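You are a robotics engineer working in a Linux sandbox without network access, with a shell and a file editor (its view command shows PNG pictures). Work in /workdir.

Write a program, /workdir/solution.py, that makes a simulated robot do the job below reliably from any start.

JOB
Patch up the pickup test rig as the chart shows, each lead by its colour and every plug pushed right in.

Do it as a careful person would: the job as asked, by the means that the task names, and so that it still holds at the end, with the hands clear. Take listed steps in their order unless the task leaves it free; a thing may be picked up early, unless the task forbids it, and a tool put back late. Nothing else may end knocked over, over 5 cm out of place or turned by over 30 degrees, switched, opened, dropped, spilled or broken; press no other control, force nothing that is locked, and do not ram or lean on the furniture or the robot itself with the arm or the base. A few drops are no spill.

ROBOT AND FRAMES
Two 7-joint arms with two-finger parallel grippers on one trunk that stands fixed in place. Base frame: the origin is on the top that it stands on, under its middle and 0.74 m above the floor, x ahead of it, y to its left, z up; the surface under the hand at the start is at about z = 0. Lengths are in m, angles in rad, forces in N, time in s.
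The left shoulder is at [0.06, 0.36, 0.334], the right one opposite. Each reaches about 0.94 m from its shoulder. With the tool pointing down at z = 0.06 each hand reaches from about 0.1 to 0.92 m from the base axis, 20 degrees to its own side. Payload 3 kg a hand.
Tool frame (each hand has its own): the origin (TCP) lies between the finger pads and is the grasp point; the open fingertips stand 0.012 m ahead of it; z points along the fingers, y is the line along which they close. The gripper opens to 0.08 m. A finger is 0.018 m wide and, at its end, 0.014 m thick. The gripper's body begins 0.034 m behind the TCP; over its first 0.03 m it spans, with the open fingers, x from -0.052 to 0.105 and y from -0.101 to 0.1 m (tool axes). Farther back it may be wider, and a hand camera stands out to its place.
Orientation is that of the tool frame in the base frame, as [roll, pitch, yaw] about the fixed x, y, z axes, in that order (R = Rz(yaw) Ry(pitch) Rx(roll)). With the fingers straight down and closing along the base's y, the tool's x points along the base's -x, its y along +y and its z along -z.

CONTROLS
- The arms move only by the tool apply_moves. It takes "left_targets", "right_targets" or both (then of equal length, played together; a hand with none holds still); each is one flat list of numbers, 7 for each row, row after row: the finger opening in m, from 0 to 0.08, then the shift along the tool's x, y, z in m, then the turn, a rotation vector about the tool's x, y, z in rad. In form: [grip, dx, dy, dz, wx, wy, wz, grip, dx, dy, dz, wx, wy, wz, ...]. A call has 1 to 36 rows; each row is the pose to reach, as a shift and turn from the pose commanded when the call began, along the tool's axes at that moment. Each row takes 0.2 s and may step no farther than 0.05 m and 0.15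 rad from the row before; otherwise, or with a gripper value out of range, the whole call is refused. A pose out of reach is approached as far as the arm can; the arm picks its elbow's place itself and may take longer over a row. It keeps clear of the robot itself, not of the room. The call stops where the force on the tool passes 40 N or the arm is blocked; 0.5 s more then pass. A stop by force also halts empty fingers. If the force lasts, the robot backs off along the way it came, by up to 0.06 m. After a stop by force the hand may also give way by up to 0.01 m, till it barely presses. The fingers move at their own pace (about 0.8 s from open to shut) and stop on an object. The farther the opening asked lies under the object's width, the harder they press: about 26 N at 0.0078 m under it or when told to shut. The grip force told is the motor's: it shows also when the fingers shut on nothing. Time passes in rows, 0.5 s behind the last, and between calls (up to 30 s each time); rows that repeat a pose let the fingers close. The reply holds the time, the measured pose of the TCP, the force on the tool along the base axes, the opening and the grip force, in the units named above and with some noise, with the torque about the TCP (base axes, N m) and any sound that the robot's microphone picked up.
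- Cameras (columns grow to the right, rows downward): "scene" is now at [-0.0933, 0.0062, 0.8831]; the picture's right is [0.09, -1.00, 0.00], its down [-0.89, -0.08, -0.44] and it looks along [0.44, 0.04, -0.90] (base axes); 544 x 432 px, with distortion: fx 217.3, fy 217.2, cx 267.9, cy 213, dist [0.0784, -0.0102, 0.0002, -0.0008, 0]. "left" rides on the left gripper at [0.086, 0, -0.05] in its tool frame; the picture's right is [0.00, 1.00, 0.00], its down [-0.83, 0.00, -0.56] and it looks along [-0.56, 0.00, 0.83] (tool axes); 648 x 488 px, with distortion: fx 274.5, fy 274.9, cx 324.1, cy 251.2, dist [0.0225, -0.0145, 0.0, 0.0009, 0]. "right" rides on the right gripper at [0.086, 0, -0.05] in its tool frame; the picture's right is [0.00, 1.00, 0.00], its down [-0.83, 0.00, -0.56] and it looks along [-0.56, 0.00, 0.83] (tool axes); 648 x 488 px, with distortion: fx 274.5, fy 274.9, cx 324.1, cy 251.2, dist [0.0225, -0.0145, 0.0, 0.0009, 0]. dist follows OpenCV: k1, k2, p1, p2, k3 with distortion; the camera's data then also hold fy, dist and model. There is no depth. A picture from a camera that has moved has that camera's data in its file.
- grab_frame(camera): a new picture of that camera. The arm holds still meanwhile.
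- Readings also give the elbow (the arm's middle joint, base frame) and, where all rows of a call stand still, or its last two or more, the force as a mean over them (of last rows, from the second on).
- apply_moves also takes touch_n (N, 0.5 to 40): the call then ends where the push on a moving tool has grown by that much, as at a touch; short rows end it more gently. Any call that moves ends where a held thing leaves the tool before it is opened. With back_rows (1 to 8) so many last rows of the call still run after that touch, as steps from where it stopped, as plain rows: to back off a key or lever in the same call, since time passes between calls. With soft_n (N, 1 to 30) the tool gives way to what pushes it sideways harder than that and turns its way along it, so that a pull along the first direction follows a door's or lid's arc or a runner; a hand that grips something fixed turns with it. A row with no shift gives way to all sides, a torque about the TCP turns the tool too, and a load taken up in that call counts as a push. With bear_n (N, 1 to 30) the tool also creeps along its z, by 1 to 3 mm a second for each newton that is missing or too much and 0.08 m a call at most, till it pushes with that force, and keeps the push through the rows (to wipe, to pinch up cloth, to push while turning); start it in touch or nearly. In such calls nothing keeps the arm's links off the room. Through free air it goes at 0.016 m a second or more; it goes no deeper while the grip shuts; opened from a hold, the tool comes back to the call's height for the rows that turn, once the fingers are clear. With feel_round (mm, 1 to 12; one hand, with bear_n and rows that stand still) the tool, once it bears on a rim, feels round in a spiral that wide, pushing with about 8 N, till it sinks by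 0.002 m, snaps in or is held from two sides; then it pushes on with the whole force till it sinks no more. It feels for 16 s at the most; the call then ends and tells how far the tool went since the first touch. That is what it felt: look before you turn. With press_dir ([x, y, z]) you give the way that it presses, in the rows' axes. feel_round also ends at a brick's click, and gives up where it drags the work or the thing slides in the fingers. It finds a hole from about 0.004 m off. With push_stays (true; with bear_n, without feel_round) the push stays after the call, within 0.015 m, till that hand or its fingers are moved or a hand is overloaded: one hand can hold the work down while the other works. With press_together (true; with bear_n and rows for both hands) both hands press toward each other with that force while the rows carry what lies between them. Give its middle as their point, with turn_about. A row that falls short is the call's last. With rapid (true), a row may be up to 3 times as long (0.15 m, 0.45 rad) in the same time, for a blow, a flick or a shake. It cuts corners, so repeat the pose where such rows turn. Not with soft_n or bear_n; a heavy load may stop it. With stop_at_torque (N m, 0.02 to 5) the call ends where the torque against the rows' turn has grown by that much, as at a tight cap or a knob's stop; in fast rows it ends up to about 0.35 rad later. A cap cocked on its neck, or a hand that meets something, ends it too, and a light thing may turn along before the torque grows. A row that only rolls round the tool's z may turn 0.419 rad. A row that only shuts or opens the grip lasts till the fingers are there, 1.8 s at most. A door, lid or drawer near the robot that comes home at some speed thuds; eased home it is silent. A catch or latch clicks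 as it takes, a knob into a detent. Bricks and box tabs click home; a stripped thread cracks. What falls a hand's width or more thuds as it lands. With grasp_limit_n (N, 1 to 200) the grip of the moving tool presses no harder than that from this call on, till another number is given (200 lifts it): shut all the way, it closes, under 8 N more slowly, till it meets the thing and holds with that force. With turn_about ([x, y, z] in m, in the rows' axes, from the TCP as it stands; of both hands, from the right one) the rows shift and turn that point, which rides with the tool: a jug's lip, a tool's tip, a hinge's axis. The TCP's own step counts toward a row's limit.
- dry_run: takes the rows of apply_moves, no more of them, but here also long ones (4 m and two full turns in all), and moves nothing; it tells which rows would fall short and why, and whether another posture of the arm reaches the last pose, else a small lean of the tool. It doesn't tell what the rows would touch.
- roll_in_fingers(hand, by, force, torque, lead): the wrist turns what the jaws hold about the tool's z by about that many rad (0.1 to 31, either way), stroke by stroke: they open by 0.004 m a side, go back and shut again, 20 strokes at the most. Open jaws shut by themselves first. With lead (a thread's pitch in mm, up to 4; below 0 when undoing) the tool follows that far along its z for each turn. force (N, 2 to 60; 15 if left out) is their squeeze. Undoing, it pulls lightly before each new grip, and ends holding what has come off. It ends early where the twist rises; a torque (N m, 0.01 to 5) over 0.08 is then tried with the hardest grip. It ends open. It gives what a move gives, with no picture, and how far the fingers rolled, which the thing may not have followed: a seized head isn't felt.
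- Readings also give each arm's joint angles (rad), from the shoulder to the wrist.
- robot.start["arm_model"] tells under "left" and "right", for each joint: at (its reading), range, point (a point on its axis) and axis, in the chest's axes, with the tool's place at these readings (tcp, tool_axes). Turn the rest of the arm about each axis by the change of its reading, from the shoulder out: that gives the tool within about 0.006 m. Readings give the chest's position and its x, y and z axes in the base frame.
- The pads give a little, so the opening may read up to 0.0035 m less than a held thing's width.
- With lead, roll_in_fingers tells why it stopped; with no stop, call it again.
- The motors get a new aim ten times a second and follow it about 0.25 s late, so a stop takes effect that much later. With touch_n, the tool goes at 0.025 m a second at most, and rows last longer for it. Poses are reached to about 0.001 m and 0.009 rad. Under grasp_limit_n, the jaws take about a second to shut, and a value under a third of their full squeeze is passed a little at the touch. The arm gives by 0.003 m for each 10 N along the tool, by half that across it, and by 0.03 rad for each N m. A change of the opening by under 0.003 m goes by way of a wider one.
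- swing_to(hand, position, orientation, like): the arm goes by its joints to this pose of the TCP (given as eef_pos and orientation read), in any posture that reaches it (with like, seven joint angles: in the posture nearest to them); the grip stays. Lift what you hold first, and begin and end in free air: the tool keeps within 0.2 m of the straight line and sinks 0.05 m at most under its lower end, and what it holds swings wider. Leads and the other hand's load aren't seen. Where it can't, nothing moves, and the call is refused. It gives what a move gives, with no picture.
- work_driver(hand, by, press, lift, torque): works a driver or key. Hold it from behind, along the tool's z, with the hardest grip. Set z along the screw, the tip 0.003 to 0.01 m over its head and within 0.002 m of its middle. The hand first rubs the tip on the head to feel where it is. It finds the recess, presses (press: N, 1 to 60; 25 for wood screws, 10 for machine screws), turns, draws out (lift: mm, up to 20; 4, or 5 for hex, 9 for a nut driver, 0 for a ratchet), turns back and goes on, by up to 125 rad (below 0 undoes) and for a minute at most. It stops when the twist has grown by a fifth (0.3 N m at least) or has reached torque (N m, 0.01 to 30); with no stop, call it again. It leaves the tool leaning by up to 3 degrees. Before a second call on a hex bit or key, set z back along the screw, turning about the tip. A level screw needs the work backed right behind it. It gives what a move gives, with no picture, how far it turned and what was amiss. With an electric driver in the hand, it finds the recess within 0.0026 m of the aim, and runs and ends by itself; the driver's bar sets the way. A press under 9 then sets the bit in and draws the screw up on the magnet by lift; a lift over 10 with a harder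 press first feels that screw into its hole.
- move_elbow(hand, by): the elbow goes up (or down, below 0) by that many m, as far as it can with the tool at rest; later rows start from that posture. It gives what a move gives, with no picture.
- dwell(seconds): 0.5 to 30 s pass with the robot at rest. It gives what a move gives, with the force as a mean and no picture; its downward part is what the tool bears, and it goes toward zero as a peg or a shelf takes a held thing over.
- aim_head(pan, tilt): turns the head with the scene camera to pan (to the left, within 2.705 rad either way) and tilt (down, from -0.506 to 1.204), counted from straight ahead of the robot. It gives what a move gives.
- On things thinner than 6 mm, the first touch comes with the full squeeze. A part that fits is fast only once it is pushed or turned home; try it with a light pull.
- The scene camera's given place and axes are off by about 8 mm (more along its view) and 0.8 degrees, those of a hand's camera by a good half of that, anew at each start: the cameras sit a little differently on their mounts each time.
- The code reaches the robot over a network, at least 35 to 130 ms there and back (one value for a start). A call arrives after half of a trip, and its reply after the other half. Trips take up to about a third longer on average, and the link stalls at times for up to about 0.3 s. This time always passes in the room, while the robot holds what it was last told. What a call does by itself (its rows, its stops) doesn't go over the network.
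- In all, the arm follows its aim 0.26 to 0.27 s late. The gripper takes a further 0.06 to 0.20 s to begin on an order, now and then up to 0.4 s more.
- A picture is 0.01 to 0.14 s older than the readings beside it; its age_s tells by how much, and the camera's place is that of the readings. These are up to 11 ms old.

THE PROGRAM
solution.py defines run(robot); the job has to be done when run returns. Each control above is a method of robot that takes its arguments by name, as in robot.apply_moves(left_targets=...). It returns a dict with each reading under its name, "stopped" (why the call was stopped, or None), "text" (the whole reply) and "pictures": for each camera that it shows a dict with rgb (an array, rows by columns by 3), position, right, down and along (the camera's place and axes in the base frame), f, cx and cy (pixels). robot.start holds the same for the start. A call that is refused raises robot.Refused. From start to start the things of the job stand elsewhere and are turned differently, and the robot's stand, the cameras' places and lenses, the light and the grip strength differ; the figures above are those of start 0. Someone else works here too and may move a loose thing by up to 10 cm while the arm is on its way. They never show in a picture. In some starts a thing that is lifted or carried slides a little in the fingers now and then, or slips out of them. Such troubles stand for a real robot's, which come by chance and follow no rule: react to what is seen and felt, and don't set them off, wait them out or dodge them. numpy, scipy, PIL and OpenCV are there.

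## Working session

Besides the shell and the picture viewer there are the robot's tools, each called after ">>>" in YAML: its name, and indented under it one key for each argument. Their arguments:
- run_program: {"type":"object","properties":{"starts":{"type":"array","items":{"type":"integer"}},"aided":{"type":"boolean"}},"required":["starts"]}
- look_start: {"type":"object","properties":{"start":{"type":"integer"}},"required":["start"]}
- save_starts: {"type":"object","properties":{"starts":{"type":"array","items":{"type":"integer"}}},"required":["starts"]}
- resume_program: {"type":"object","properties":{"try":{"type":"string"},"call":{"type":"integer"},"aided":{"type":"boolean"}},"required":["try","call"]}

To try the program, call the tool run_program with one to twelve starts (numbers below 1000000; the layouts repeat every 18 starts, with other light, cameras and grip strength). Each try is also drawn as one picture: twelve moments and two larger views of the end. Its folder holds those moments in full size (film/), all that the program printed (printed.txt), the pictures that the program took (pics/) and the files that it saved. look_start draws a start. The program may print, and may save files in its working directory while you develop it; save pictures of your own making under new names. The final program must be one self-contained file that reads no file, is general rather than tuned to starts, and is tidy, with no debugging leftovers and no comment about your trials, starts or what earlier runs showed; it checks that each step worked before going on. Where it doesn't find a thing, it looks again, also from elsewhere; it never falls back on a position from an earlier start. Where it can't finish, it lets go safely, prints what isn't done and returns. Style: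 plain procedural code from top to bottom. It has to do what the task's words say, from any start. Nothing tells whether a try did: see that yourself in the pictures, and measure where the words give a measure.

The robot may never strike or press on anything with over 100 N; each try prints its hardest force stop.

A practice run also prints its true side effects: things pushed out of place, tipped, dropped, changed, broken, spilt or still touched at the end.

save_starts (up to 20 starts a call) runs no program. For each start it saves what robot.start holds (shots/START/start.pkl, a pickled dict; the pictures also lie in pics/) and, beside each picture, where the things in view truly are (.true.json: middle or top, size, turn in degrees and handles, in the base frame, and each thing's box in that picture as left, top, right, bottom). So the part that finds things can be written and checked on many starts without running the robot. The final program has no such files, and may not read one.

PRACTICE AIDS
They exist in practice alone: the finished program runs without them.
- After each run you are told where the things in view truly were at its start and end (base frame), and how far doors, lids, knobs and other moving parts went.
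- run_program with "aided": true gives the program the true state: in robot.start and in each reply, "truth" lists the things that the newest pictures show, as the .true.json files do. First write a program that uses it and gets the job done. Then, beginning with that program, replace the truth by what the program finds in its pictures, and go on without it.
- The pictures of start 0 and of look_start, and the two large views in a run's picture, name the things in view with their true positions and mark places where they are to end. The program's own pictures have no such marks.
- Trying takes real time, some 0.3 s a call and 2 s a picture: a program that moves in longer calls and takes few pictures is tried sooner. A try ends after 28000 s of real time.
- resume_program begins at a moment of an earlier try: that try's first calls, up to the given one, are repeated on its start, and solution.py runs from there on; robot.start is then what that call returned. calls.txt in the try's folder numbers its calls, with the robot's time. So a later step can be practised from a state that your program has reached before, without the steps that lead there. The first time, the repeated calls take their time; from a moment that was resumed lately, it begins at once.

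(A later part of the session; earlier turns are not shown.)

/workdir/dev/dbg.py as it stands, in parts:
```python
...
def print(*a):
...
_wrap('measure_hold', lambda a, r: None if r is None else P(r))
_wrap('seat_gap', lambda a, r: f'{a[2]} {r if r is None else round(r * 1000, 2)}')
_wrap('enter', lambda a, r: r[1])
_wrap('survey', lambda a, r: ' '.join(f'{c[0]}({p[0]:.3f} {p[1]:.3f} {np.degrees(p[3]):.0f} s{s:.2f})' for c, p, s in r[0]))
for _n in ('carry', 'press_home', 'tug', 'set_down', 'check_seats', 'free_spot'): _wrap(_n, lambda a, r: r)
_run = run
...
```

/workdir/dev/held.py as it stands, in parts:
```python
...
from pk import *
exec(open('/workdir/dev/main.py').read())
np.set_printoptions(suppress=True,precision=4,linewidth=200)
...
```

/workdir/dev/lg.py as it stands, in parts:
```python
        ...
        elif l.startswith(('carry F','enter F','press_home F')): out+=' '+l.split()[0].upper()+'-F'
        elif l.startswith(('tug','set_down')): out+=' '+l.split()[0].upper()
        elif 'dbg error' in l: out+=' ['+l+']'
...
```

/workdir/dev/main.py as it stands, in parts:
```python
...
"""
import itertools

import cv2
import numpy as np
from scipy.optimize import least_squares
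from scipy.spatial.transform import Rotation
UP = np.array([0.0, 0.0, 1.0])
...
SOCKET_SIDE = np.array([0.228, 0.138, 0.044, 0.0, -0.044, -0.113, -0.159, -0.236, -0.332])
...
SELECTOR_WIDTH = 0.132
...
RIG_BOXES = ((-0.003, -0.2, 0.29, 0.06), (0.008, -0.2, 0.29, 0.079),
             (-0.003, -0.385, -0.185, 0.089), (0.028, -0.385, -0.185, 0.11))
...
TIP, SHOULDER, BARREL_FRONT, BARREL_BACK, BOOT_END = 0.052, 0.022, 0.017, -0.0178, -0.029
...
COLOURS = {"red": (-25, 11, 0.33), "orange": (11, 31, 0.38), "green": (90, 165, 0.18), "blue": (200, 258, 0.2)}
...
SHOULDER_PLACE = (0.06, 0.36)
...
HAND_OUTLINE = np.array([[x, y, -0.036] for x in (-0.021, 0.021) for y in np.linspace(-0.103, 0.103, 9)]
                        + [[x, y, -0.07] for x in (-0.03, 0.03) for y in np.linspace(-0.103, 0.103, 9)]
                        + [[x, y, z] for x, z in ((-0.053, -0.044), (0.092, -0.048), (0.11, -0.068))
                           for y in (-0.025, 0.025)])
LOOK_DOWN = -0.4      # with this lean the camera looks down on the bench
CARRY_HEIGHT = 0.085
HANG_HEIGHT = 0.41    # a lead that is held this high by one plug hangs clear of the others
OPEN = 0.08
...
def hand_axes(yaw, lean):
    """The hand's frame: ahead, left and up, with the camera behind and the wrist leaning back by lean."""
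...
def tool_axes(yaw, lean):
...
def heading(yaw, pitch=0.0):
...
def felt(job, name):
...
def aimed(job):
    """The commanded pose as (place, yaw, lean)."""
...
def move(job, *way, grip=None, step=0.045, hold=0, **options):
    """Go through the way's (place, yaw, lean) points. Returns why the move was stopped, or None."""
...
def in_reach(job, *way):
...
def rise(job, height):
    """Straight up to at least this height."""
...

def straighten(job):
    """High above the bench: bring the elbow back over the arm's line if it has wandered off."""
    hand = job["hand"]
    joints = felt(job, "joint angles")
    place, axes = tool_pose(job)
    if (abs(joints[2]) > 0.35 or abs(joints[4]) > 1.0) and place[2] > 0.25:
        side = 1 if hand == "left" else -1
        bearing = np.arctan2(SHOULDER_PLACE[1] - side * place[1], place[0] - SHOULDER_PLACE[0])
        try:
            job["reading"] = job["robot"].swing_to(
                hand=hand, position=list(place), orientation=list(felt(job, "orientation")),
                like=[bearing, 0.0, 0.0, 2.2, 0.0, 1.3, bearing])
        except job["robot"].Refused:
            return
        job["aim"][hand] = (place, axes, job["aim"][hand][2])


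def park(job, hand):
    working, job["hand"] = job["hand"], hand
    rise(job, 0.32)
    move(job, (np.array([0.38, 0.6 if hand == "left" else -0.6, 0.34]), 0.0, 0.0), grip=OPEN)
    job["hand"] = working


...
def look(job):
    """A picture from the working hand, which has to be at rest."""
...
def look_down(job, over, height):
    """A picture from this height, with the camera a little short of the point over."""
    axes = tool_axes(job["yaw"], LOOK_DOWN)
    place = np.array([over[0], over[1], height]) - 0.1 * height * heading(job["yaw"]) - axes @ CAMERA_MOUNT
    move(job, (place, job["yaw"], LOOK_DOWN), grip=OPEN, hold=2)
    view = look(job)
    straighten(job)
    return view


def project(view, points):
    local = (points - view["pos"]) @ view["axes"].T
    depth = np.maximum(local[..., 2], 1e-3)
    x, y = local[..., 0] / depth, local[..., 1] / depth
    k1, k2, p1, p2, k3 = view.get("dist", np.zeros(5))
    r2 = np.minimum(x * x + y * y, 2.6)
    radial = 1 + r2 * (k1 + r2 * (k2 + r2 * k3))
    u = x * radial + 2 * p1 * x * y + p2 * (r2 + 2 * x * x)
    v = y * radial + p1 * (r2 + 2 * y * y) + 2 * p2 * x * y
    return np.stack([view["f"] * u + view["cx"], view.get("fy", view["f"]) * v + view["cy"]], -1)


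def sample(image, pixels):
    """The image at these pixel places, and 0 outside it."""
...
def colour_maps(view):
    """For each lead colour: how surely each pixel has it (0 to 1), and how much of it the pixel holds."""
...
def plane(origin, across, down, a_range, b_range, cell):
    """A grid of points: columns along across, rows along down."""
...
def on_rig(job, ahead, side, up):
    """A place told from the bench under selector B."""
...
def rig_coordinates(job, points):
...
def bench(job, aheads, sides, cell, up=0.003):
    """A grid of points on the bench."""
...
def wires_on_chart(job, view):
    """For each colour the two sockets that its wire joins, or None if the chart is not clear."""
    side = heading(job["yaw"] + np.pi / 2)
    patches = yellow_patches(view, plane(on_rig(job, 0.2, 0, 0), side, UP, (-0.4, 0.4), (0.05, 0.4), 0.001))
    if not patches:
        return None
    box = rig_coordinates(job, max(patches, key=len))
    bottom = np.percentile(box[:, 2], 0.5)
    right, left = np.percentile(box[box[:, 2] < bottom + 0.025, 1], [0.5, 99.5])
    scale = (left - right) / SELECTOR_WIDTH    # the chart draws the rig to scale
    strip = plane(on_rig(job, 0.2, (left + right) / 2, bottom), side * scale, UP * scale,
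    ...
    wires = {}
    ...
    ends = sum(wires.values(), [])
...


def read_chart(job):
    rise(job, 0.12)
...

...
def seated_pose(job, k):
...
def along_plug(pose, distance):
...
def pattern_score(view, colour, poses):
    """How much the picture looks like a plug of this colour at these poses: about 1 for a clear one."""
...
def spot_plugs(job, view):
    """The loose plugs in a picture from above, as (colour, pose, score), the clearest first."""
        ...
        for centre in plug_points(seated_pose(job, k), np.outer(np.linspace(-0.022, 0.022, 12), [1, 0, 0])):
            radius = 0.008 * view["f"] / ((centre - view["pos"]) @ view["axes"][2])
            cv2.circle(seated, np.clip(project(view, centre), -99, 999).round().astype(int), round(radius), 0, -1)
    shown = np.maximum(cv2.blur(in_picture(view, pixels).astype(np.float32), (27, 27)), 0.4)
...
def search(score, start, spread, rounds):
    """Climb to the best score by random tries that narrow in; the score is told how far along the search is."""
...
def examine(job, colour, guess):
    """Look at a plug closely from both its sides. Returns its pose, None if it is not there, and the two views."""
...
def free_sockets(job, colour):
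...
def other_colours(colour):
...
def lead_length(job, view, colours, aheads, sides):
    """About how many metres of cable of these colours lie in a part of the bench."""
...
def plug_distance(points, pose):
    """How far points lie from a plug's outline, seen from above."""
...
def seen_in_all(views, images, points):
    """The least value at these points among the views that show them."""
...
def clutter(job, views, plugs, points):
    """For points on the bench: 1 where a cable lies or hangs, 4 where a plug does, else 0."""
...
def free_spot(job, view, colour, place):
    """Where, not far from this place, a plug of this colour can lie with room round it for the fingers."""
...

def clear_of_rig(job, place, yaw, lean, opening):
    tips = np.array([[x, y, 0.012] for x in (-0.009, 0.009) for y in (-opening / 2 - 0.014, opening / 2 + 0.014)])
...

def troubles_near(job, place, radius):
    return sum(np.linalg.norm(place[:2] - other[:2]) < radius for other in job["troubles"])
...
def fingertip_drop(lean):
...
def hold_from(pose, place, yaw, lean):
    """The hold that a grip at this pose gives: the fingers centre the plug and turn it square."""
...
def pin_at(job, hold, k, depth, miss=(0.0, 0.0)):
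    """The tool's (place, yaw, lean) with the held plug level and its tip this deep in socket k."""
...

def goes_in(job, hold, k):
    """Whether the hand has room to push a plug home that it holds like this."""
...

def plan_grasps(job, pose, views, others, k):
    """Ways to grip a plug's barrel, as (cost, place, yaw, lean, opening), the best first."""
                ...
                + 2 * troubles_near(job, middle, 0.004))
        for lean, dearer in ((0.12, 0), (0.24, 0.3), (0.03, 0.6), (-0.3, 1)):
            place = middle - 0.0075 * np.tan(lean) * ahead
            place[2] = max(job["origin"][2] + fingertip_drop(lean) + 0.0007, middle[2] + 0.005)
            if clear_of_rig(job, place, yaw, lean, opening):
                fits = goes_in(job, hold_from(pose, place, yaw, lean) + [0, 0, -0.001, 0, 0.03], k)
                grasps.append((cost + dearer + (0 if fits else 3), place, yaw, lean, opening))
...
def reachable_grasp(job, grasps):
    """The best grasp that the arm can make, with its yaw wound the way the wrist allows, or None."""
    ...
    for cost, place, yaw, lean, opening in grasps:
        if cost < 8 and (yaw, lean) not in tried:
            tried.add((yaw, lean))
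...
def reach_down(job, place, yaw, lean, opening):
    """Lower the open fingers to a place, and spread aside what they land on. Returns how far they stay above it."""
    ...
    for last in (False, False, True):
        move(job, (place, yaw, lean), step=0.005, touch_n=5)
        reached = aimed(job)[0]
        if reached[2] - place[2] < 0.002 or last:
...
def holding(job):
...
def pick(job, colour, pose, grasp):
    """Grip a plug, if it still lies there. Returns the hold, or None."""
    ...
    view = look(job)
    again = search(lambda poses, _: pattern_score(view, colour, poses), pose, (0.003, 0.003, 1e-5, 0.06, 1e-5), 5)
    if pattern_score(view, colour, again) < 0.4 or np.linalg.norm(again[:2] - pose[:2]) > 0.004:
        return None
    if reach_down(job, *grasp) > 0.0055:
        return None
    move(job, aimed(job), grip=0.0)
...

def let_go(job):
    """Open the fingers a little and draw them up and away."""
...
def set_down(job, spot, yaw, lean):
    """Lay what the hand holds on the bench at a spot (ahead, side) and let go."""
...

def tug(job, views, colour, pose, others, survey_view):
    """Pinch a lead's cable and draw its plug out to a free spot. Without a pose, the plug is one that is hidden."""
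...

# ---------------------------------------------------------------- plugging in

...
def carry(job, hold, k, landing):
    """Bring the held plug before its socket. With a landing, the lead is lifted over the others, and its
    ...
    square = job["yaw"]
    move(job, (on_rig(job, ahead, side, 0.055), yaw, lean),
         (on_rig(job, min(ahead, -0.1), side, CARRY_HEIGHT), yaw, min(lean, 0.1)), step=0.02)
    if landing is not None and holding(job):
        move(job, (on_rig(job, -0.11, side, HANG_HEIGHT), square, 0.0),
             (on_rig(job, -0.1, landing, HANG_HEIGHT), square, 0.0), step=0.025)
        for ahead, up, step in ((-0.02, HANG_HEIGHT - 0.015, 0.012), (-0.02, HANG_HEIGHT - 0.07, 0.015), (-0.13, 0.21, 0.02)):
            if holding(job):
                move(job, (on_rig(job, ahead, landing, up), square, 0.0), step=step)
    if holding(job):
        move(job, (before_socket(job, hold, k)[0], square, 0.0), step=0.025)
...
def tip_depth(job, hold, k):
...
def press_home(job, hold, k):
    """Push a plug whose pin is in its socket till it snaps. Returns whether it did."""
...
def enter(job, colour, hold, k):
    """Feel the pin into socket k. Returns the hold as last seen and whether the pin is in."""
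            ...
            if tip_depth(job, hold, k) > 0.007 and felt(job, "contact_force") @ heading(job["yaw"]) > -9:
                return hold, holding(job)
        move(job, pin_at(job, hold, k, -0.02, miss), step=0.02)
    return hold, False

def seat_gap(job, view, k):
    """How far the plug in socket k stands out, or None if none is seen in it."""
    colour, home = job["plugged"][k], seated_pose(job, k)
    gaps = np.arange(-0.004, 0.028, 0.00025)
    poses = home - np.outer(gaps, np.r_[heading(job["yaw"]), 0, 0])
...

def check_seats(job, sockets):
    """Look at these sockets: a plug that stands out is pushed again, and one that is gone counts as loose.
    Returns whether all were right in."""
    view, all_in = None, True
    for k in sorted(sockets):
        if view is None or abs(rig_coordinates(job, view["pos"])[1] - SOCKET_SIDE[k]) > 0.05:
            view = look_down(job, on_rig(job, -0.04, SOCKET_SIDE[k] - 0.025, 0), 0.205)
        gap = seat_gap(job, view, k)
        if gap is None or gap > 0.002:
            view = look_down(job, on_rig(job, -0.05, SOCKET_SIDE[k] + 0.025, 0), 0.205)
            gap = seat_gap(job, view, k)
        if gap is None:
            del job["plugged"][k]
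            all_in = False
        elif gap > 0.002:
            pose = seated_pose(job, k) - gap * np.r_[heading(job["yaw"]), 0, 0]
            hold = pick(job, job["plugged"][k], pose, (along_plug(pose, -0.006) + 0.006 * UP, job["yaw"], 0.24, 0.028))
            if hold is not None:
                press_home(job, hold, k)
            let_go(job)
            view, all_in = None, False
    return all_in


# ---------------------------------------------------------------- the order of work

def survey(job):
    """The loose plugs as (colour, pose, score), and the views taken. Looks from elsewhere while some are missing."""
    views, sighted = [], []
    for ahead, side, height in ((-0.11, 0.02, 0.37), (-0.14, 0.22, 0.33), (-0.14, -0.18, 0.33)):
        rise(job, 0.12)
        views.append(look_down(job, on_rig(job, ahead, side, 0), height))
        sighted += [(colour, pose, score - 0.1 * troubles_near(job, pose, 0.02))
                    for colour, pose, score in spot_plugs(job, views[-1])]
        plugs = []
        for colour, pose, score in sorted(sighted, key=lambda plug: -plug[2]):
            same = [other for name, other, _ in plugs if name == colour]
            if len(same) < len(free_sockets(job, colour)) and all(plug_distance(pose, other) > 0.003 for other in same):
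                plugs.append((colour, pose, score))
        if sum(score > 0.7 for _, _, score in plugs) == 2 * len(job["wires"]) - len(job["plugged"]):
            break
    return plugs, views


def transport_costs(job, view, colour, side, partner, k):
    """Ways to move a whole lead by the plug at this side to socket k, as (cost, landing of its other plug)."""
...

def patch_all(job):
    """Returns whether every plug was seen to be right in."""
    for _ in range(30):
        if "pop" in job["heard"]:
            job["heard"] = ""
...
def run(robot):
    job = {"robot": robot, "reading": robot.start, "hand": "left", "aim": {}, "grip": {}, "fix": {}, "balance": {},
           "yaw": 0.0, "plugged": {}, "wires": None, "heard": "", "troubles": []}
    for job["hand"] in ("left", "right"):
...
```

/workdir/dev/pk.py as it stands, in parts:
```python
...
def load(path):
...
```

```bash
cd /workdir && cp dev/main.py dev/main_v2.py && python - <<'E'
s=open('dev/main.py').read()
def rep(old,new,cnt=1):
    global s
    assert s.count(old)==cnt,(s.count(old),old)
    s=s.replace(old,new)
def between(a,b,new):
    global s
    i=s.index(a); j=s.index(b,i)
    s=s[:i]+new+s[j:]

rep('''import itertools

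import cv2
import numpy as np
from scipy.optimize''','''import functools
import itertools

import cv2
import numpy as np
from scipy import ndimage
from scipy.optimize''')

between('def straighten(job):','def park(job, hand):','''def straighten(job):
    """Rise high above the bench, and swing the elbow and the wrist back into line."""
    hand = job["hand"]
    rise(job, 0.28)
    place, axes = aimed(job)[0], tool_axes(job["yaw"], LOOK_DOWN)
    side = 1 if hand == "left" else -1
    bearing = np.arctan2(SHOULDER_PLACE[1] - side * place[1], place[0] - SHOULDER_PLACE[0])
    if place[2] > 0.2:
        try:
            job["reading"] = job["robot"].swing_to(
                hand=hand, position=list(place), orientation=list(Rotation.from_matrix(axes).as_euler("xyz")),
                like=[bearing, 0.0, 0.0, 2.2, 0.0, 1.3, bearing])
        except job["robot"].Refused:
            return
        job["aim"][hand] = (place, axes, job["yaw"])


''')

between('    move(job, (place, job["yaw"], LOOK_DOWN), grip=OPEN, hold=2)','def project(view, points):','''    stopped = move(job, (place, job["yaw"], LOOK_DOWN), grip=OPEN, hold=2)
    joints = np.abs(felt(job, "joint angles"))
    if (stopped or place[2] > 0.25) and (joints[2] > 0.35 or joints[4] > 1.0):
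        straighten(job)
        move(job, (place, job["yaw"], LOOK_DOWN), hold=2)
    return look(job)


''')

between('    scale = (left - right) / SELECTOR_WIDTH','def read_chart(job):','''    scale = (left - right) / SELECTOR_WIDTH    # the chart draws the rig about to scale
    strip = plane(on_rig(job, 0.2, (left + right) / 2, bottom), side * scale, UP * scale,
                  (-0.38, 0.28), (-0.028, -0.012), 0.001)
    across, ends = np.linspace(-0.38, 0.28, strip.shape[1]), []
    for colour, sure in colour_maps(view)[0].items():
        runs, count = ndimage.label(np.median(sample(sure, project(view, strip)), 0) > 0.5)
        ends += [(colour, across[runs == n].mean()) for n in range(1, count + 1) if 3 < (runs == n).sum() < 22]
    if [colour for colour, _ in ends] != [colour for colour in COLOURS for _ in range(2)]:
        return None
    places = np.array([place for _, place in ends])[:, None]
    misses = min((np.abs(places - stretch * SOCKET_SIDE) for stretch in np.linspace(0.9, 1.2, 31)),
                 key=lambda misses: misses.min(1).sum())
    if misses.min(1).max() > 0.015 or len(set(misses.argmin(1))) < len(ends):
        return None
    return dict(zip(COLOURS, np.sort(misses.argmin(1).reshape(-1, 2)).tolist()))


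''')

rep('''            radius = 0.008 * view["f"] / ((centre - view["pos"]) @ view["axes"][2])
''','''            radius = 0.008 * view["f"] / max((centre - view["pos"]) @ view["axes"][2], 0.05)
''')

between('def clear_of_rig(','def troubles_near(','''def clear_of_rig(job, place, yaw, lean, opening, spare=0.0):
    tips = np.array([[x, y, 0.012] for x in (-0.009, 0.009) for y in (-opening / 2 - 0.014, opening / 2 + 0.014)])
    ahead, side, up = rig_coordinates(job, place + np.r_[HAND_OUTLINE, tips] @ tool_axes(yaw, lean).T).T
    return up[:-4].min() > 0.02 and not any(
        ((ahead > front - spare) & (side > low - spare) & (side < high + spare) & (up < top + spare)).any()
        for front, low, high, top in RIG_BOXES)


''')

between('def goes_in(','def plan_grasps(','''def goes_in(job, hold, k, spare=0.0):
    """Whether the hand has room to push a plug home that it holds like this."""
    return -hold[4] < 0.55 and clear_of_rig(job, *pin_at(job, hold, k, TIP - SHOULDER), 0.024, spare)


''')
rep('''((0.12, 0), (0.24, 0.3), (0.03, 0.6), (-0.3, 1)):''','''((0.12, 0), (0.24, 0.3), (0.32, 0.5), (0.03, 0.6), (-0.3, 1)):''')
rep('''fingertip_drop(lean) + 0.0007, middle''','''fingertip_drop(lean) + 0.0011, middle''')
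rep('''hold_from(pose, place, yaw, lean) + [0, 0, -0.001, 0, 0.03], k)''','''hold_from(pose, place, yaw, lean) + [0, 0, 0, 0, 0.02], k, 0.002)''')
rep('''        if cost < 8 and (yaw''','''        if cost < 4.5 and (yaw''')
rep('''        move(job, (place, yaw, lean), step=0.005, touch_n=5)
''','''        if not move(job, (place + 0.002 * UP, yaw, lean), step=0.005, touch_n=5):
            move(job, (place, yaw, lean), step=0.0007, touch_n=5)
''')
rep('''    again = search(lambda poses, _: pattern_score(view, colour, poses), pose, (0.003, 0.003, 1e-5, 0.06, 1e-5), 5)
    if pattern_score(view, colour, again) < 0.4 or np.linalg.norm(again[:2] - pose[:2]) > 0.004:
        return None
''','''    again = search(lambda poses, _: pattern_score(view, colour, poses), pose, (0.003, 0.003, 1e-5, 0.06, 1e-5), 5)
    along, across, _ = np.abs((again[:3] - pose[:3]) @ hand_axes(pose[3], 0))
    if pattern_score(view, colour, again) < 0.4 or along > 0.007 or across > 0.004:
        return None
''')
rep('''def let_go(job):''','''def grip_in_socket(job, colour, k, gap):
    """Grip the plug that stands this far out of socket k. Returns the hold, or None."""
    pose = seated_pose(job, k) - gap * np.r_[heading(job["yaw"]), 0, 0]
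    return pick(job, colour, pose, (along_plug(pose, -0.006) + 0.007 * UP, job["yaw"], 0.28, 0.028))


def let_go(job):''')

between('def tug(job,','# ---------------------------------------------------------------- plugging in','''def tug(job, overview, colour, plugs):
    """For a loose lead that offers no plug to grip: pinch its cable, lift it and lay it out at a free spot."""
    points = bench(job, (-0.3, -0.03), (-0.38, 0.45), 0.003).reshape(-1, 3)
    seen = points[sample(colour_maps(overview)[0][colour], project(overview, points)) > 0.6]
    if len(seen) == 0:
        return
    middle = np.median(seen, 0)
    views = [look_down(job, middle + side * heading(job["yaw"] + np.pi / 2), 0.25) for side in (0.05, -0.05)]
    own = [colour_maps(view)[0][colour] for view in views]
    points, pinches = points[seen_in_all(views, own, points) > 0.6], []
    for yaw in job["yaw"] + np.linspace(-np.pi / 2, np.pi / 2, 18, endpoint=False):
        line = np.outer(np.linspace(-0.012, 0.012, 7), heading(yaw))
        pads = np.concatenate([line + side * offset * heading(yaw + np.pi / 2)
                               for side in (-1, 1) for offset in np.linspace(0.008, 0.024, 5)])
        along = seen_in_all(views, own, points[:, None] + line).mean(-1)
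        costs = 20 * clutter(job, views, plugs, points[:, None] + pads).mean(-1) - 4 * along
        pinches += [(cost + 3 * troubles_near(job, point, 0.02) + 10 * np.linalg.norm(point - middle),
                     point * [1, 1, 0] + (job["origin"][2] + fingertip_drop(0) + 0.0005) * UP, yaw)
                    for cost, point in zip(costs[along > 0.6], points[along > 0.6])]
    for _, place, yaw in sorted(pinches, key=lambda pinch: pinch[0])[:200:5]:
        if clear_of_rig(job, place, yaw, 0.0, 0.018) and in_reach(job, (place + 0.09 * UP, yaw, 0), (place, yaw, 0)):
            job["troubles"].append(place)
            move(job, (place + 0.1 * UP, yaw, 0.0), grip=0.018)
            if reach_down(job, place, yaw, 0.0, 0.018) < 0.002:
                move(job, aimed(job), grip=0.0)
                if not move(job, (place + 0.2 * UP, yaw, 0.0), step=0.005, touch_n=6):
                    side = free_spot(job, overview, colour, place)[1]
                    move(job, (on_rig(job, -0.08, side, 0.25), yaw, -0.2), step=0.02)
                    set_down(job, (-0.22, side), yaw, -0.2)
            let_go(job)
            return


''')
rep('''    move(job, (on_rig(job, ahead, side, 0.055), yaw, lean),
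         (on_rig(job, min(ahead, -0.1), side, CARRY_HEIGHT), yaw, min(lean, 0.1)), step=0.02)
''','''    if move(job, (on_rig(job, ahead, side, 0.055), yaw, lean), step=0.005, touch_n=10):
        return False
    move(job, (on_rig(job, min(ahead, -0.1), side, CARRY_HEIGHT), yaw, min(lean, 0.1)), step=0.02)
''')
rep('''        for ahead, up, step in ((-0.02, HANG_HEIGHT - 0.015, 0.012), (-0.02, HANG_HEIGHT - 0.07, 0.015), (-0.13, 0.21, 0.02)):
            if holding(job):
                move(job, (on_rig(job, ahead, landing, up), square, 0.0), step=step)
''','''        for ahead, drop, step in ((-0.02, 0.015, 0.012), (-0.02, 0.07, 0.015), (-0.13, 0.2, 0.02)):
            if holding(job):
                move(job, (on_rig(job, ahead, landing, HANG_HEIGHT - drop), square, 0.0), step=step)
''')
rep('''                return hold, holding(job)
''','''                return hold, True
''')

between('def check_seats(job, sockets):','# ---------------------------------------------------------------- the order of work','''def check_seats(job, sockets):
    """Look at these sockets and note which hold their plugs; a plug that stands out is pushed again.
    Returns whether all were right in."""
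    view, all_in = None, True
    for k in sorted(sockets):
        colour = next(colour for colour, pair in job["wires"].items() if k in pair)
        if view is None or abs(rig_coordinates(job, view["pos"])[1] - SOCKET_SIDE[k]) > 0.05:
            view = look_down(job, on_rig(job, -0.04, SOCKET_SIDE[k] - 0.025, 0), 0.205)
        gap = seat_gap(job, view, colour, k)
        if gap is None or gap > 0.002:
            view = look_down(job, on_rig(job, -0.05, SOCKET_SIDE[k] + 0.025, 0), 0.205)
            gap = seat_gap(job, view, colour, k)
        if gap is None:
            job["plugged"].pop(k, None)
            all_in = False
            continue
        job["plugged"][k] = colour
        if gap > 0.002:
            hold = grip_in_socket(job, colour, k, gap)
            if hold is not None:
                press_home(job, hold, k)
            let_go(job)
            view, all_in = None, False
    return all_in


def plug_in(job, overview, colour, hold, k, landing):
    """Take the held plug to socket k and push it home, or else lay it down where it can be gripped anew."""
    entered, shallow = False, hold[2] < -0.0105
    if goes_in(job, hold, k) and not (shallow and landing is not None) and carry(job, hold, k, landing):
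        hold, entered = enter(job, colour, hold, k)
    if not entered:
        job["fails"][colour] += holding(job)
        set_down(job, free_spot(job, overview, colour, aimed(job)[0]), job["yaw"], np.clip(-hold[4], -0.3, 0.35))
        return
    snapped = press_home(job, hold, k)
    job["plugged"][k], job["fails"][colour] = colour, 0
    let_go(job)
    if not snapped:
        check_seats(job, [k])


''')
rep('''def seat_gap(job, view, k):
    """How far the plug in socket k stands out, or None if none is seen in it."""
    colour, home = job["plugged"][k], seated_pose(job, k)
''','''def seat_gap(job, view, colour, k):
    """How far the plug in socket k stands out, or None if none of this colour is seen in it."""
    home = seated_pose(job, k)
''')

between('def transport_costs(','def patch_all(job):','''def curl_of(job, view, colour, pose, partners):
    """The side to which a lead bends from this plug: 1 for its left, -1 for its right. Laid out to the other
    side, it would cross itself and push its second plug in under the first."""
    points = np.array([partner[:3] for partner in partners])
    if not partners:
        points = plane(pose[:3] * [1, 1, 0], heading(pose[3]), heading(pose[3] + np.pi / 2), (-0.25, -0.1),
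                       (-0.15, 0.15), 0.002)
        points = points[sample(colour_maps(view)[0][colour], project(view, points)) > 0.5]
    return 1 if np.sum((points - pose[:3]) @ heading(pose[3] + np.pi / 2)) > 0 else -1


def nearness(first, second):
    """1 for two stretches of the bench that overlap, falling to 0 where the fingers have room between them."""
    return max(0.0, 1 - max(min(first) - max(second), min(second) - max(first), 0) / 0.045)


def possible_steps(leads):
    """Each step that can come next, as (cost, plug, socket, landing, the leads after it).
    A lead is told as (taken sockets, free sockets, loose plugs), and a plug as (side, curl, trouble)."""
    sides = SOCKET_SIDE.tolist()
    spans = [[sides[k] for k in taken] + [plug[0] for plug in loose] for taken, _, loose in leads]
    begun = sum(len(taken) == len(loose) == 1 for taken, _, loose in leads)
    for n, (taken, free, loose) in enumerate(leads):
        others = [span for m, span in enumerate(spans) if m != n and span]
        fixed = [span for m, span in enumerate(spans) if m != n and leads[m][0]]
        for plug, k in itertools.product(loose, free):
            (side, curl, trouble), goal, mate = plug, sides[k], free[1 - free.index(k):][:1]
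            cost = trouble + 4 * sum(nearness([side], span) for span in fixed)
            if taken:
                yield cost, plug, k, None, leads[:n] + ((tuple(sorted(taken + free)), (), ()),) + leads[n + 1:]
            elif begun < 2:
                cost += (sides[mate[0]] - goal) * curl < 0
                end = goal + 0.125 * curl
                ways = [(1.5 + sum(2 * nearness([end], span) + nearness([goal, end], span) for span in others),
                         goal + 0.1 * curl, end)]
                for partner, _, _ in loose:
                    if min((partner - side) * curl, (partner - goal) * curl - 0.05) > 0:    # it can trail behind
                        ways.append((6 * sum(nearness([side, partner, goal], span) for span in others), None,
                                     goal + curl * min(abs(partner - goal), 0.16)))
                for more, landing, end in ways:
                    yield cost + more, plug, k, landing, leads[:n] + (((k,), mate, ((end, 0, 0),)),) + leads[n + 1:]


@functools.cache
def cost_to_finish(leads):
    return min((cost + cost_to_finish(after) for cost, _, _, _, after in possible_steps(leads)), default=0)


def next_step(job, view, plugs, colours):
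    """The plug of these colours to take next, as (colour, pose, socket, landing): the one that leaves all
    plugs easiest to grip. With a landing, the lead has to be lifted over others."""
    told = {}
    for colour, pose, score in plugs:
        rest = [(name, other) for name, other, _ in plugs if other is not pose]
        pads = plane(pose[:3], heading(pose[3]), heading(pose[3] + np.pi / 2), (-0.014, 0.008), (-0.028, 0.028), 0.002)
        crowded = clutter(job, [view], [other for _, other in rest], pads[plug_distance(pads, pose) > 0.005]).mean()
        trouble = 8 * crowded + 4 * max(0.8 - score, 0) + 4 * troubles_near(job, pose, 0.02)
        curl = curl_of(job, view, colour, pose, [other for name, other in rest if name == colour])
        told[float(rig_coordinates(job, pose[:3])[1]), curl, float(trouble)] = colour, pose
    leads = tuple((tuple(k for k in pair if k in job["plugged"]), tuple(free_sockets(job, colour)),
                   tuple(plug for plug in told if told[plug][0] == colour)) for colour, pair in job["wires"].items())
    steps = []
    for cost, plug, k, landing, after in possible_steps(leads):
        colour, pose = told[plug]
        if len(free_sockets(job, colour)) == 1:
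            cost -= 0.3
        elif landing is None:
            span = np.sort([SOCKET_SIDE[k]] + [other[0] for other in told if told[other][0] == colour])[[0, -1]]
            cost += 20 * lead_length(job, view, other_colours(colour), (-0.3, -0.05), span)
        else:
            cost += 10 * lead_length(job, view, other_colours(colour), (-0.18, -0.07), landing + np.array([-0.04, 0.04]))
        steps.append((colour not in colours, cost + 0.2 * plug[2] + cost_to_finish(after), colour, pose, k, landing))
    cost_to_finish.cache_clear()
    return min(steps, key=lambda step: step[:2])[2:]


def start_over(job, overview, plugs, seat):
    """For a lead whose second plug cannot be got at: pull its first one out again and lay the lead out anew."""
    colour = job["plugged"][seat]
    hold = grip_in_socket(job, colour, seat, 0.0)
    if hold is not None:
        place, yaw, lean = aimed(job)
        move(job, (place - 0.045 * heading(yaw), yaw, lean), step=0.004, touch_n=25)
    if hold is None or not holding(job) or tip_depth(job, hold, seat) > -0.005:
        let_go(job)
        check_seats(job, [seat])
        return
    del job["plugged"][seat]
    job["fails"][colour], job["heard"] = 0, ""
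    plugs = [plug for plug in plugs if plug[0] != colour] + [(colour, seated_pose(job, seat), 1.0)]
    plug_in(job, overview, colour, hold, *next_step(job, overview, plugs, [colour])[2:])


def patch_one(job):
    """One try at the next plug."""
    plugs, overview = survey(job)
    for colour, pair in job["wires"].items():
        seats, seen = [k for k in pair if k in job["plugged"]], any(plug[0] == colour for plug in plugs)
        if len(seats) == 1 and (job["fails"][colour] >= 2 or not seen):
            start_over(job, overview, plugs, seats[0])
            return
        if not seats and (job["fails"][colour] >= 4 or not plugs):
            job["fails"][colour] = 0
            tug(job, overview, colour, [pose for _, pose, _ in plugs])
            return
    colour, guess, k, landing = next_step(job, overview, plugs, COLOURS)
    others = [other for _, other, _ in plugs if other is not guess]
    pose, views = examine(job, colour, guess)
    grasp = None if pose is None else reachable_grasp(job, plan_grasps(job, pose, views, others, k))
    hold = None if grasp is None else pick(job, colour, pose, grasp)
    if hold is not None:
        plug_in(job, overview, colour, hold, k, landing)
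        return
    job["troubles"].append(guess if grasp is None else grasp[0])
    job["fails"][colour] += 2 if pose is not None and grasp is None else 1
    if grasp is not None:
        let_go(job)
    elif pose is None and rig_coordinates(job, guess[:3])[0] > -0.06:    # it may be a plug that hangs in a socket
        check_seats(job, free_sockets(job, colour))


''')
rep('''    """The loose plugs as (colour, pose, score), and the views taken. Looks from elsewhere while some are missing."""''',
    '''    """The loose plugs as (colour, pose, score), and the first view. Looks from elsewhere while some are missing."""''')
rep('''            break
    return plugs, views
''','''            break
    return [plug for plug in plugs if plug[2] > 0.35], views[0]
''')
rep('''    for _ in range(30):
        if "pop"''','''    for _ in range(40):
        if "pop"''')
rep('''"heard": "", "troubles": []}''','''"heard": "", "troubles": [], "fails": dict.fromkeys(COLOURS, 0)}''')
open('dev/main.py','w').write(s)
d=open('dev/dbg.py').read()
d=d.replace("f'{a[2]} {r if r is None else round(r * 1000, 2)}')","f'{a[3]} {r if r is None else round(r * 1000, 2)}')").replace("'tug', 'set_down',","'tug', 'start_over', 'set_down',")
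open('dev/dbg.py','w').write(d)
d=open('dev/lg.py').read()
d=d.replace("('tug','set_down')","('tug','set_down','start_over')")
open('dev/lg.py','w').write(d)
E
cat > dev/t11.py <<'E'
import sys,time; sys.path.insert(0,'/workdir/dev')
from held import *
for run,n in [a.split(':') for a in sys.argv[1:]]:
    v=load(f'/workdir/runs/{run}/v{int(n):03d}.pk'); job=dict(v['job'],troubles=[])
    t=time.time(); pl=spot_plugs(job,v); t1=time.time()
    print(run,n,' '.join(f'{c[0]}({rig_coordinates(job,p[:3])[1]:.3f} {np.degrees(p[3]):.0f} s{s:.2f})' for c,p,s in pl))
    r=next_step(job,v,[p for p in pl if p[2]>.6],COLOURS); print('   ',r[0],rig_coordinates(job,r[1][:3])[1].round(3),r[2:],round(t1-t,1),round(time.time()-t1,1))
E
python dev/t11.py 010_start{0,3,6,10,16}:10 010_start15:12 010_start{0,3,10,16}:15 010_start15:22 010_start0:25 010_start0:35
python - <<'E'
import sys; sys.path.insert(0,'/workdir/dev')
from held import *
for run,n in (('010_start15',9),('010_start15',10),('010_start15',11),('008_start6',9),('010_start0',9),('010_start3',9),('010_start10',9),('010_start16',9)):
    v=load(f'/workdir/runs/{run}/v{n:03d}.pk'); print(wires_on_chart(v['job'],v))
for run,n,c,k in (('010_start3',25,'blue',1),('010_start3',15,'red',0),('010_start6',15,'red',0),('010_start15',17,'blue',1),('010_start15',27,'orange',6),('010_start15',22,'red',0),('010_start6',58,'green',4),('010_start15',42,'green',4)):
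    v=load(f'/workdir/runs/{run}/v{n:03d}.pk'); print(run,n,c,curl_of(v['job'],v,c,seated_pose(v['job'],k),[]))
E
```

```text
010_start0 10 g(-0.210 -8 s1.04) g(-0.156 -8 s1.04) r(-0.120 15 s1.02) o(0.012 -8 s1.02) r(-0.166 15 s1.02) o(0.059 -8 s1.01) b(0.116 15 s0.99) b(0.161 15 s0.98)
    red -0.166 (0, 0.328) 1.9 0.1
010_start3 10 g(-0.207 30 s1.07) g(-0.249 30 s1.05) o(-0.012 22 s1.03) o(0.032 22 s1.02) r(-0.054 7 s1.02) r(-0.099 7 s1.02) b(0.114 15 s1.01) b(0.159 15 s0.99)
    red -0.099 (0, 0.328) 2.1 0.2
010_start6 10 g(-0.261 30 s1.03) r(-0.153 -38 s1.02) g(-0.303 30 s1.02) r(-0.091 -22 s1.01) b(0.161 0 s1.01) b(0.114 0 s1.00) o(-0.045 0 s0.97) o(0.014 7 s0.97)
    red -0.153 (0, 0.328) 2.6 0.1
010_start10 10 r(-0.133 15 s1.03) o(0.054 22 s1.03) o(0.012 22 s1.02) g(-0.217 -15 s1.01) g(-0.261 -15 s1.01) r(-0.088 7 s1.00) b(0.116 0 s0.99) b(0.161 0 s0.99)
    red -0.133 (0, 0.328) 1.4 0.1
010_start16 10 r(-0.102 -15 s1.03) g(-0.172 -15 s1.03) o(0.050 15 s1.03) o(0.008 15 s1.02) g(-0.216 -15 s1.02) r(-0.067 -22 s1.01) b(0.159 -15 s1.01) b(0.114 -15 s1.00)
    red -0.102 (0, 0.328) 1.8 0.2
010_start15 12 r(-0.144 -15 s1.01) r(-0.109 -15 s1.01) g(-0.247 7 s1.01) g(-0.292 7 s1.00) b(0.116 0 s0.99) b(0.162 0 s0.98) o(0.018 22 s0.85) o(-0.025 30 s0.77)
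    red -0.144 (0, 0.328) 1.6 0.2
010_start0 15 o(0.059 -8 s1.03) g(-0.204 -30 s1.02) o(0.012 -8 s1.02) g(-0.166 -38 s1.02) r(0.284 60 s1.00) b(0.161 15 s0.99) b(0.116 7 s0.98)
    green -0.166 (4, None) 1.7 0.1
010_start3 15 g(-0.207 30 s1.06) g(-0.249 30 s1.06) o(-0.010 22 s1.04) o(0.033 22 s1.03) r(0.287 60 s1.00) b(0.159 15 s1.00) b(0.114 15 s0.98)
    green -0.207 (5, None) 2.3 0.1
010_start10 15 o(0.012 22 s1.02) o(0.054 22 s1.02) g(-0.216 -22 s1.01) g(-0.261 -15 s1.00) r(0.300 67 s1.00) b(0.116 0 s0.99) b(0.162 0 s0.97)
    green -0.216 (4, None) 1.7 0.1
010_start16 15 o(0.050 15 s1.03) g(-0.172 -22 s1.03) b(0.114 -15 s1.02) g(-0.216 -15 s1.02) o(0.008 15 s1.02) b(0.159 -15 s1.01) r(0.350 45 s0.96)
    green -0.172 (4, None) 1.6 0.1
010_start15 22 g(-0.247 7 s1.01) r(0.354 52 s1.00) g(-0.292 7 s0.99) o(0.018 22 s0.96) o(-0.027 30 s0.90) b(0.129 -30 s0.80)
    blue 0.129 (3, None) 1.6 0.0
010_start0 25 o(0.059 -8 s1.02) o(0.012 -8 s1.01) r(0.284 60 s0.99) b(0.116 15 s0.98) b(0.161 15 s0.97)
    orange 0.059 (6, -0.259) 1.4 0.1
010_start0 35 b(0.161 15 s1.00) r(0.284 60 s1.00) b(0.116 7 s0.97)
    blue 0.116 (3, None) 1.2 0.0
{'red': [0, 2], 'orange': [6, 7], 'green': [4, 5], 'blue': [1, 3]}
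{'red': [0, 2], 'orange': [6, 7], 'green': [4, 5], 'blue': [1, 3]}
{'red': [0, 2], 'orange': [6, 7], 'green': [4, 5], 'blue': [1, 3]}
{'red': [0, 2], 'orange': [6, 7], 'green': [4, 5], 'blue': [1, 3]}
{'red': [0, 2], 'orange': [6, 7], 'green': [4, 5], 'blue': [1, 3]}
{'red': [0, 2], 'orange': [6, 7], 'green': [4, 5], 'blue': [1, 3]}
{'red': [0, 2], 'orange': [6, 7], 'green': [4, 5], 'blue': [1, 3]}
{'red': [0, 2], 'orange': [6, 7], 'green': [4, 5], 'blue': [1, 3]}
010_start3 25 blue 1
010_start3 15 red -1
010_start6 15 red -1
010_start15 17 blue 1
010_start15 27 orange -1
010_start15 22 red 1
010_start6 58 green 1
010_start15 42 green 1
```

```bash
cd /workdir && python - <<'E'
s=open('dev/main.py').read()
def rep(old,new,cnt=1):
    global s
    assert s.count(old)==cnt,(s.count(old),old)
    s=s.replace(old,new)
rep('''    begun = sum(len(taken) == len(loose) == 1 for taken, _, loose in leads)
''','')
rep("            elif begun < 2:\n","            else:\n")
rep("free[1 - free.index(k):][:1]","tuple(j for j in free if j != k)")
rep('''    return min((cost + cost_to_finish(after) for cost, _, _, _, after in possible_steps(leads)), default=0)
''','''    """The least cost of all steps to come, with no more than two leads half done at a time."""
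    return min((cost + cost_to_finish(after) for cost, _, _, _, after in possible_steps(leads)
                if sum(len(taken) == 1 for taken, _, _ in after) <= 2), default=0)
''')
rep('''        steps.append((colour not in colours, cost + 0.2 * plug[2] + cost_to_finish(after), colour, pose, k, landing))
    cost_to_finish.cache_clear()
    return min(steps, key=lambda step: step[:2])[2:]
''','''        if colour in colours:
            steps.append((cost + 0.2 * plug[2] + cost_to_finish(after), colour, pose, k, landing))
    return min(steps, key=lambda step: step[0])[1:]
''')
open('dev/main.py','w').write(s)
E
python dev/t11.py 010_start{0,3}:10 010_start3:15; cat dev/main.py dev/dbg.py > solution.py
```

```text
010_start0 10 g(-0.210 -8 s1.04) g(-0.156 -8 s1.04) r(-0.120 15 s1.02) o(0.012 -8 s1.02) r(-0.166 15 s1.02) o(0.059 -8 s1.01) b(0.116 15 s0.99) b(0.161 15 s0.98)
    red -0.166 (0, 0.328) 1.7 0.1
010_start3 10 g(-0.207 30 s1.07) g(-0.249 30 s1.05) o(-0.012 22 s1.03) o(0.032 22 s1.02) r(-0.054 7 s1.02) r(-0.099 7 s1.02) b(0.114 15 s1.01) b(0.159 15 s0.99)
    red -0.099 (0, 0.328) 2.0 0.2
010_start3 15 g(-0.207 30 s1.06) g(-0.249 30 s1.06) o(-0.010 22 s1.04) o(0.033 22 s1.03) r(0.287 60 s1.00) b(0.159 15 s1.00) b(0.114 15 s0.98)
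    green -0.207 (5, None) 1.7 0.1
```

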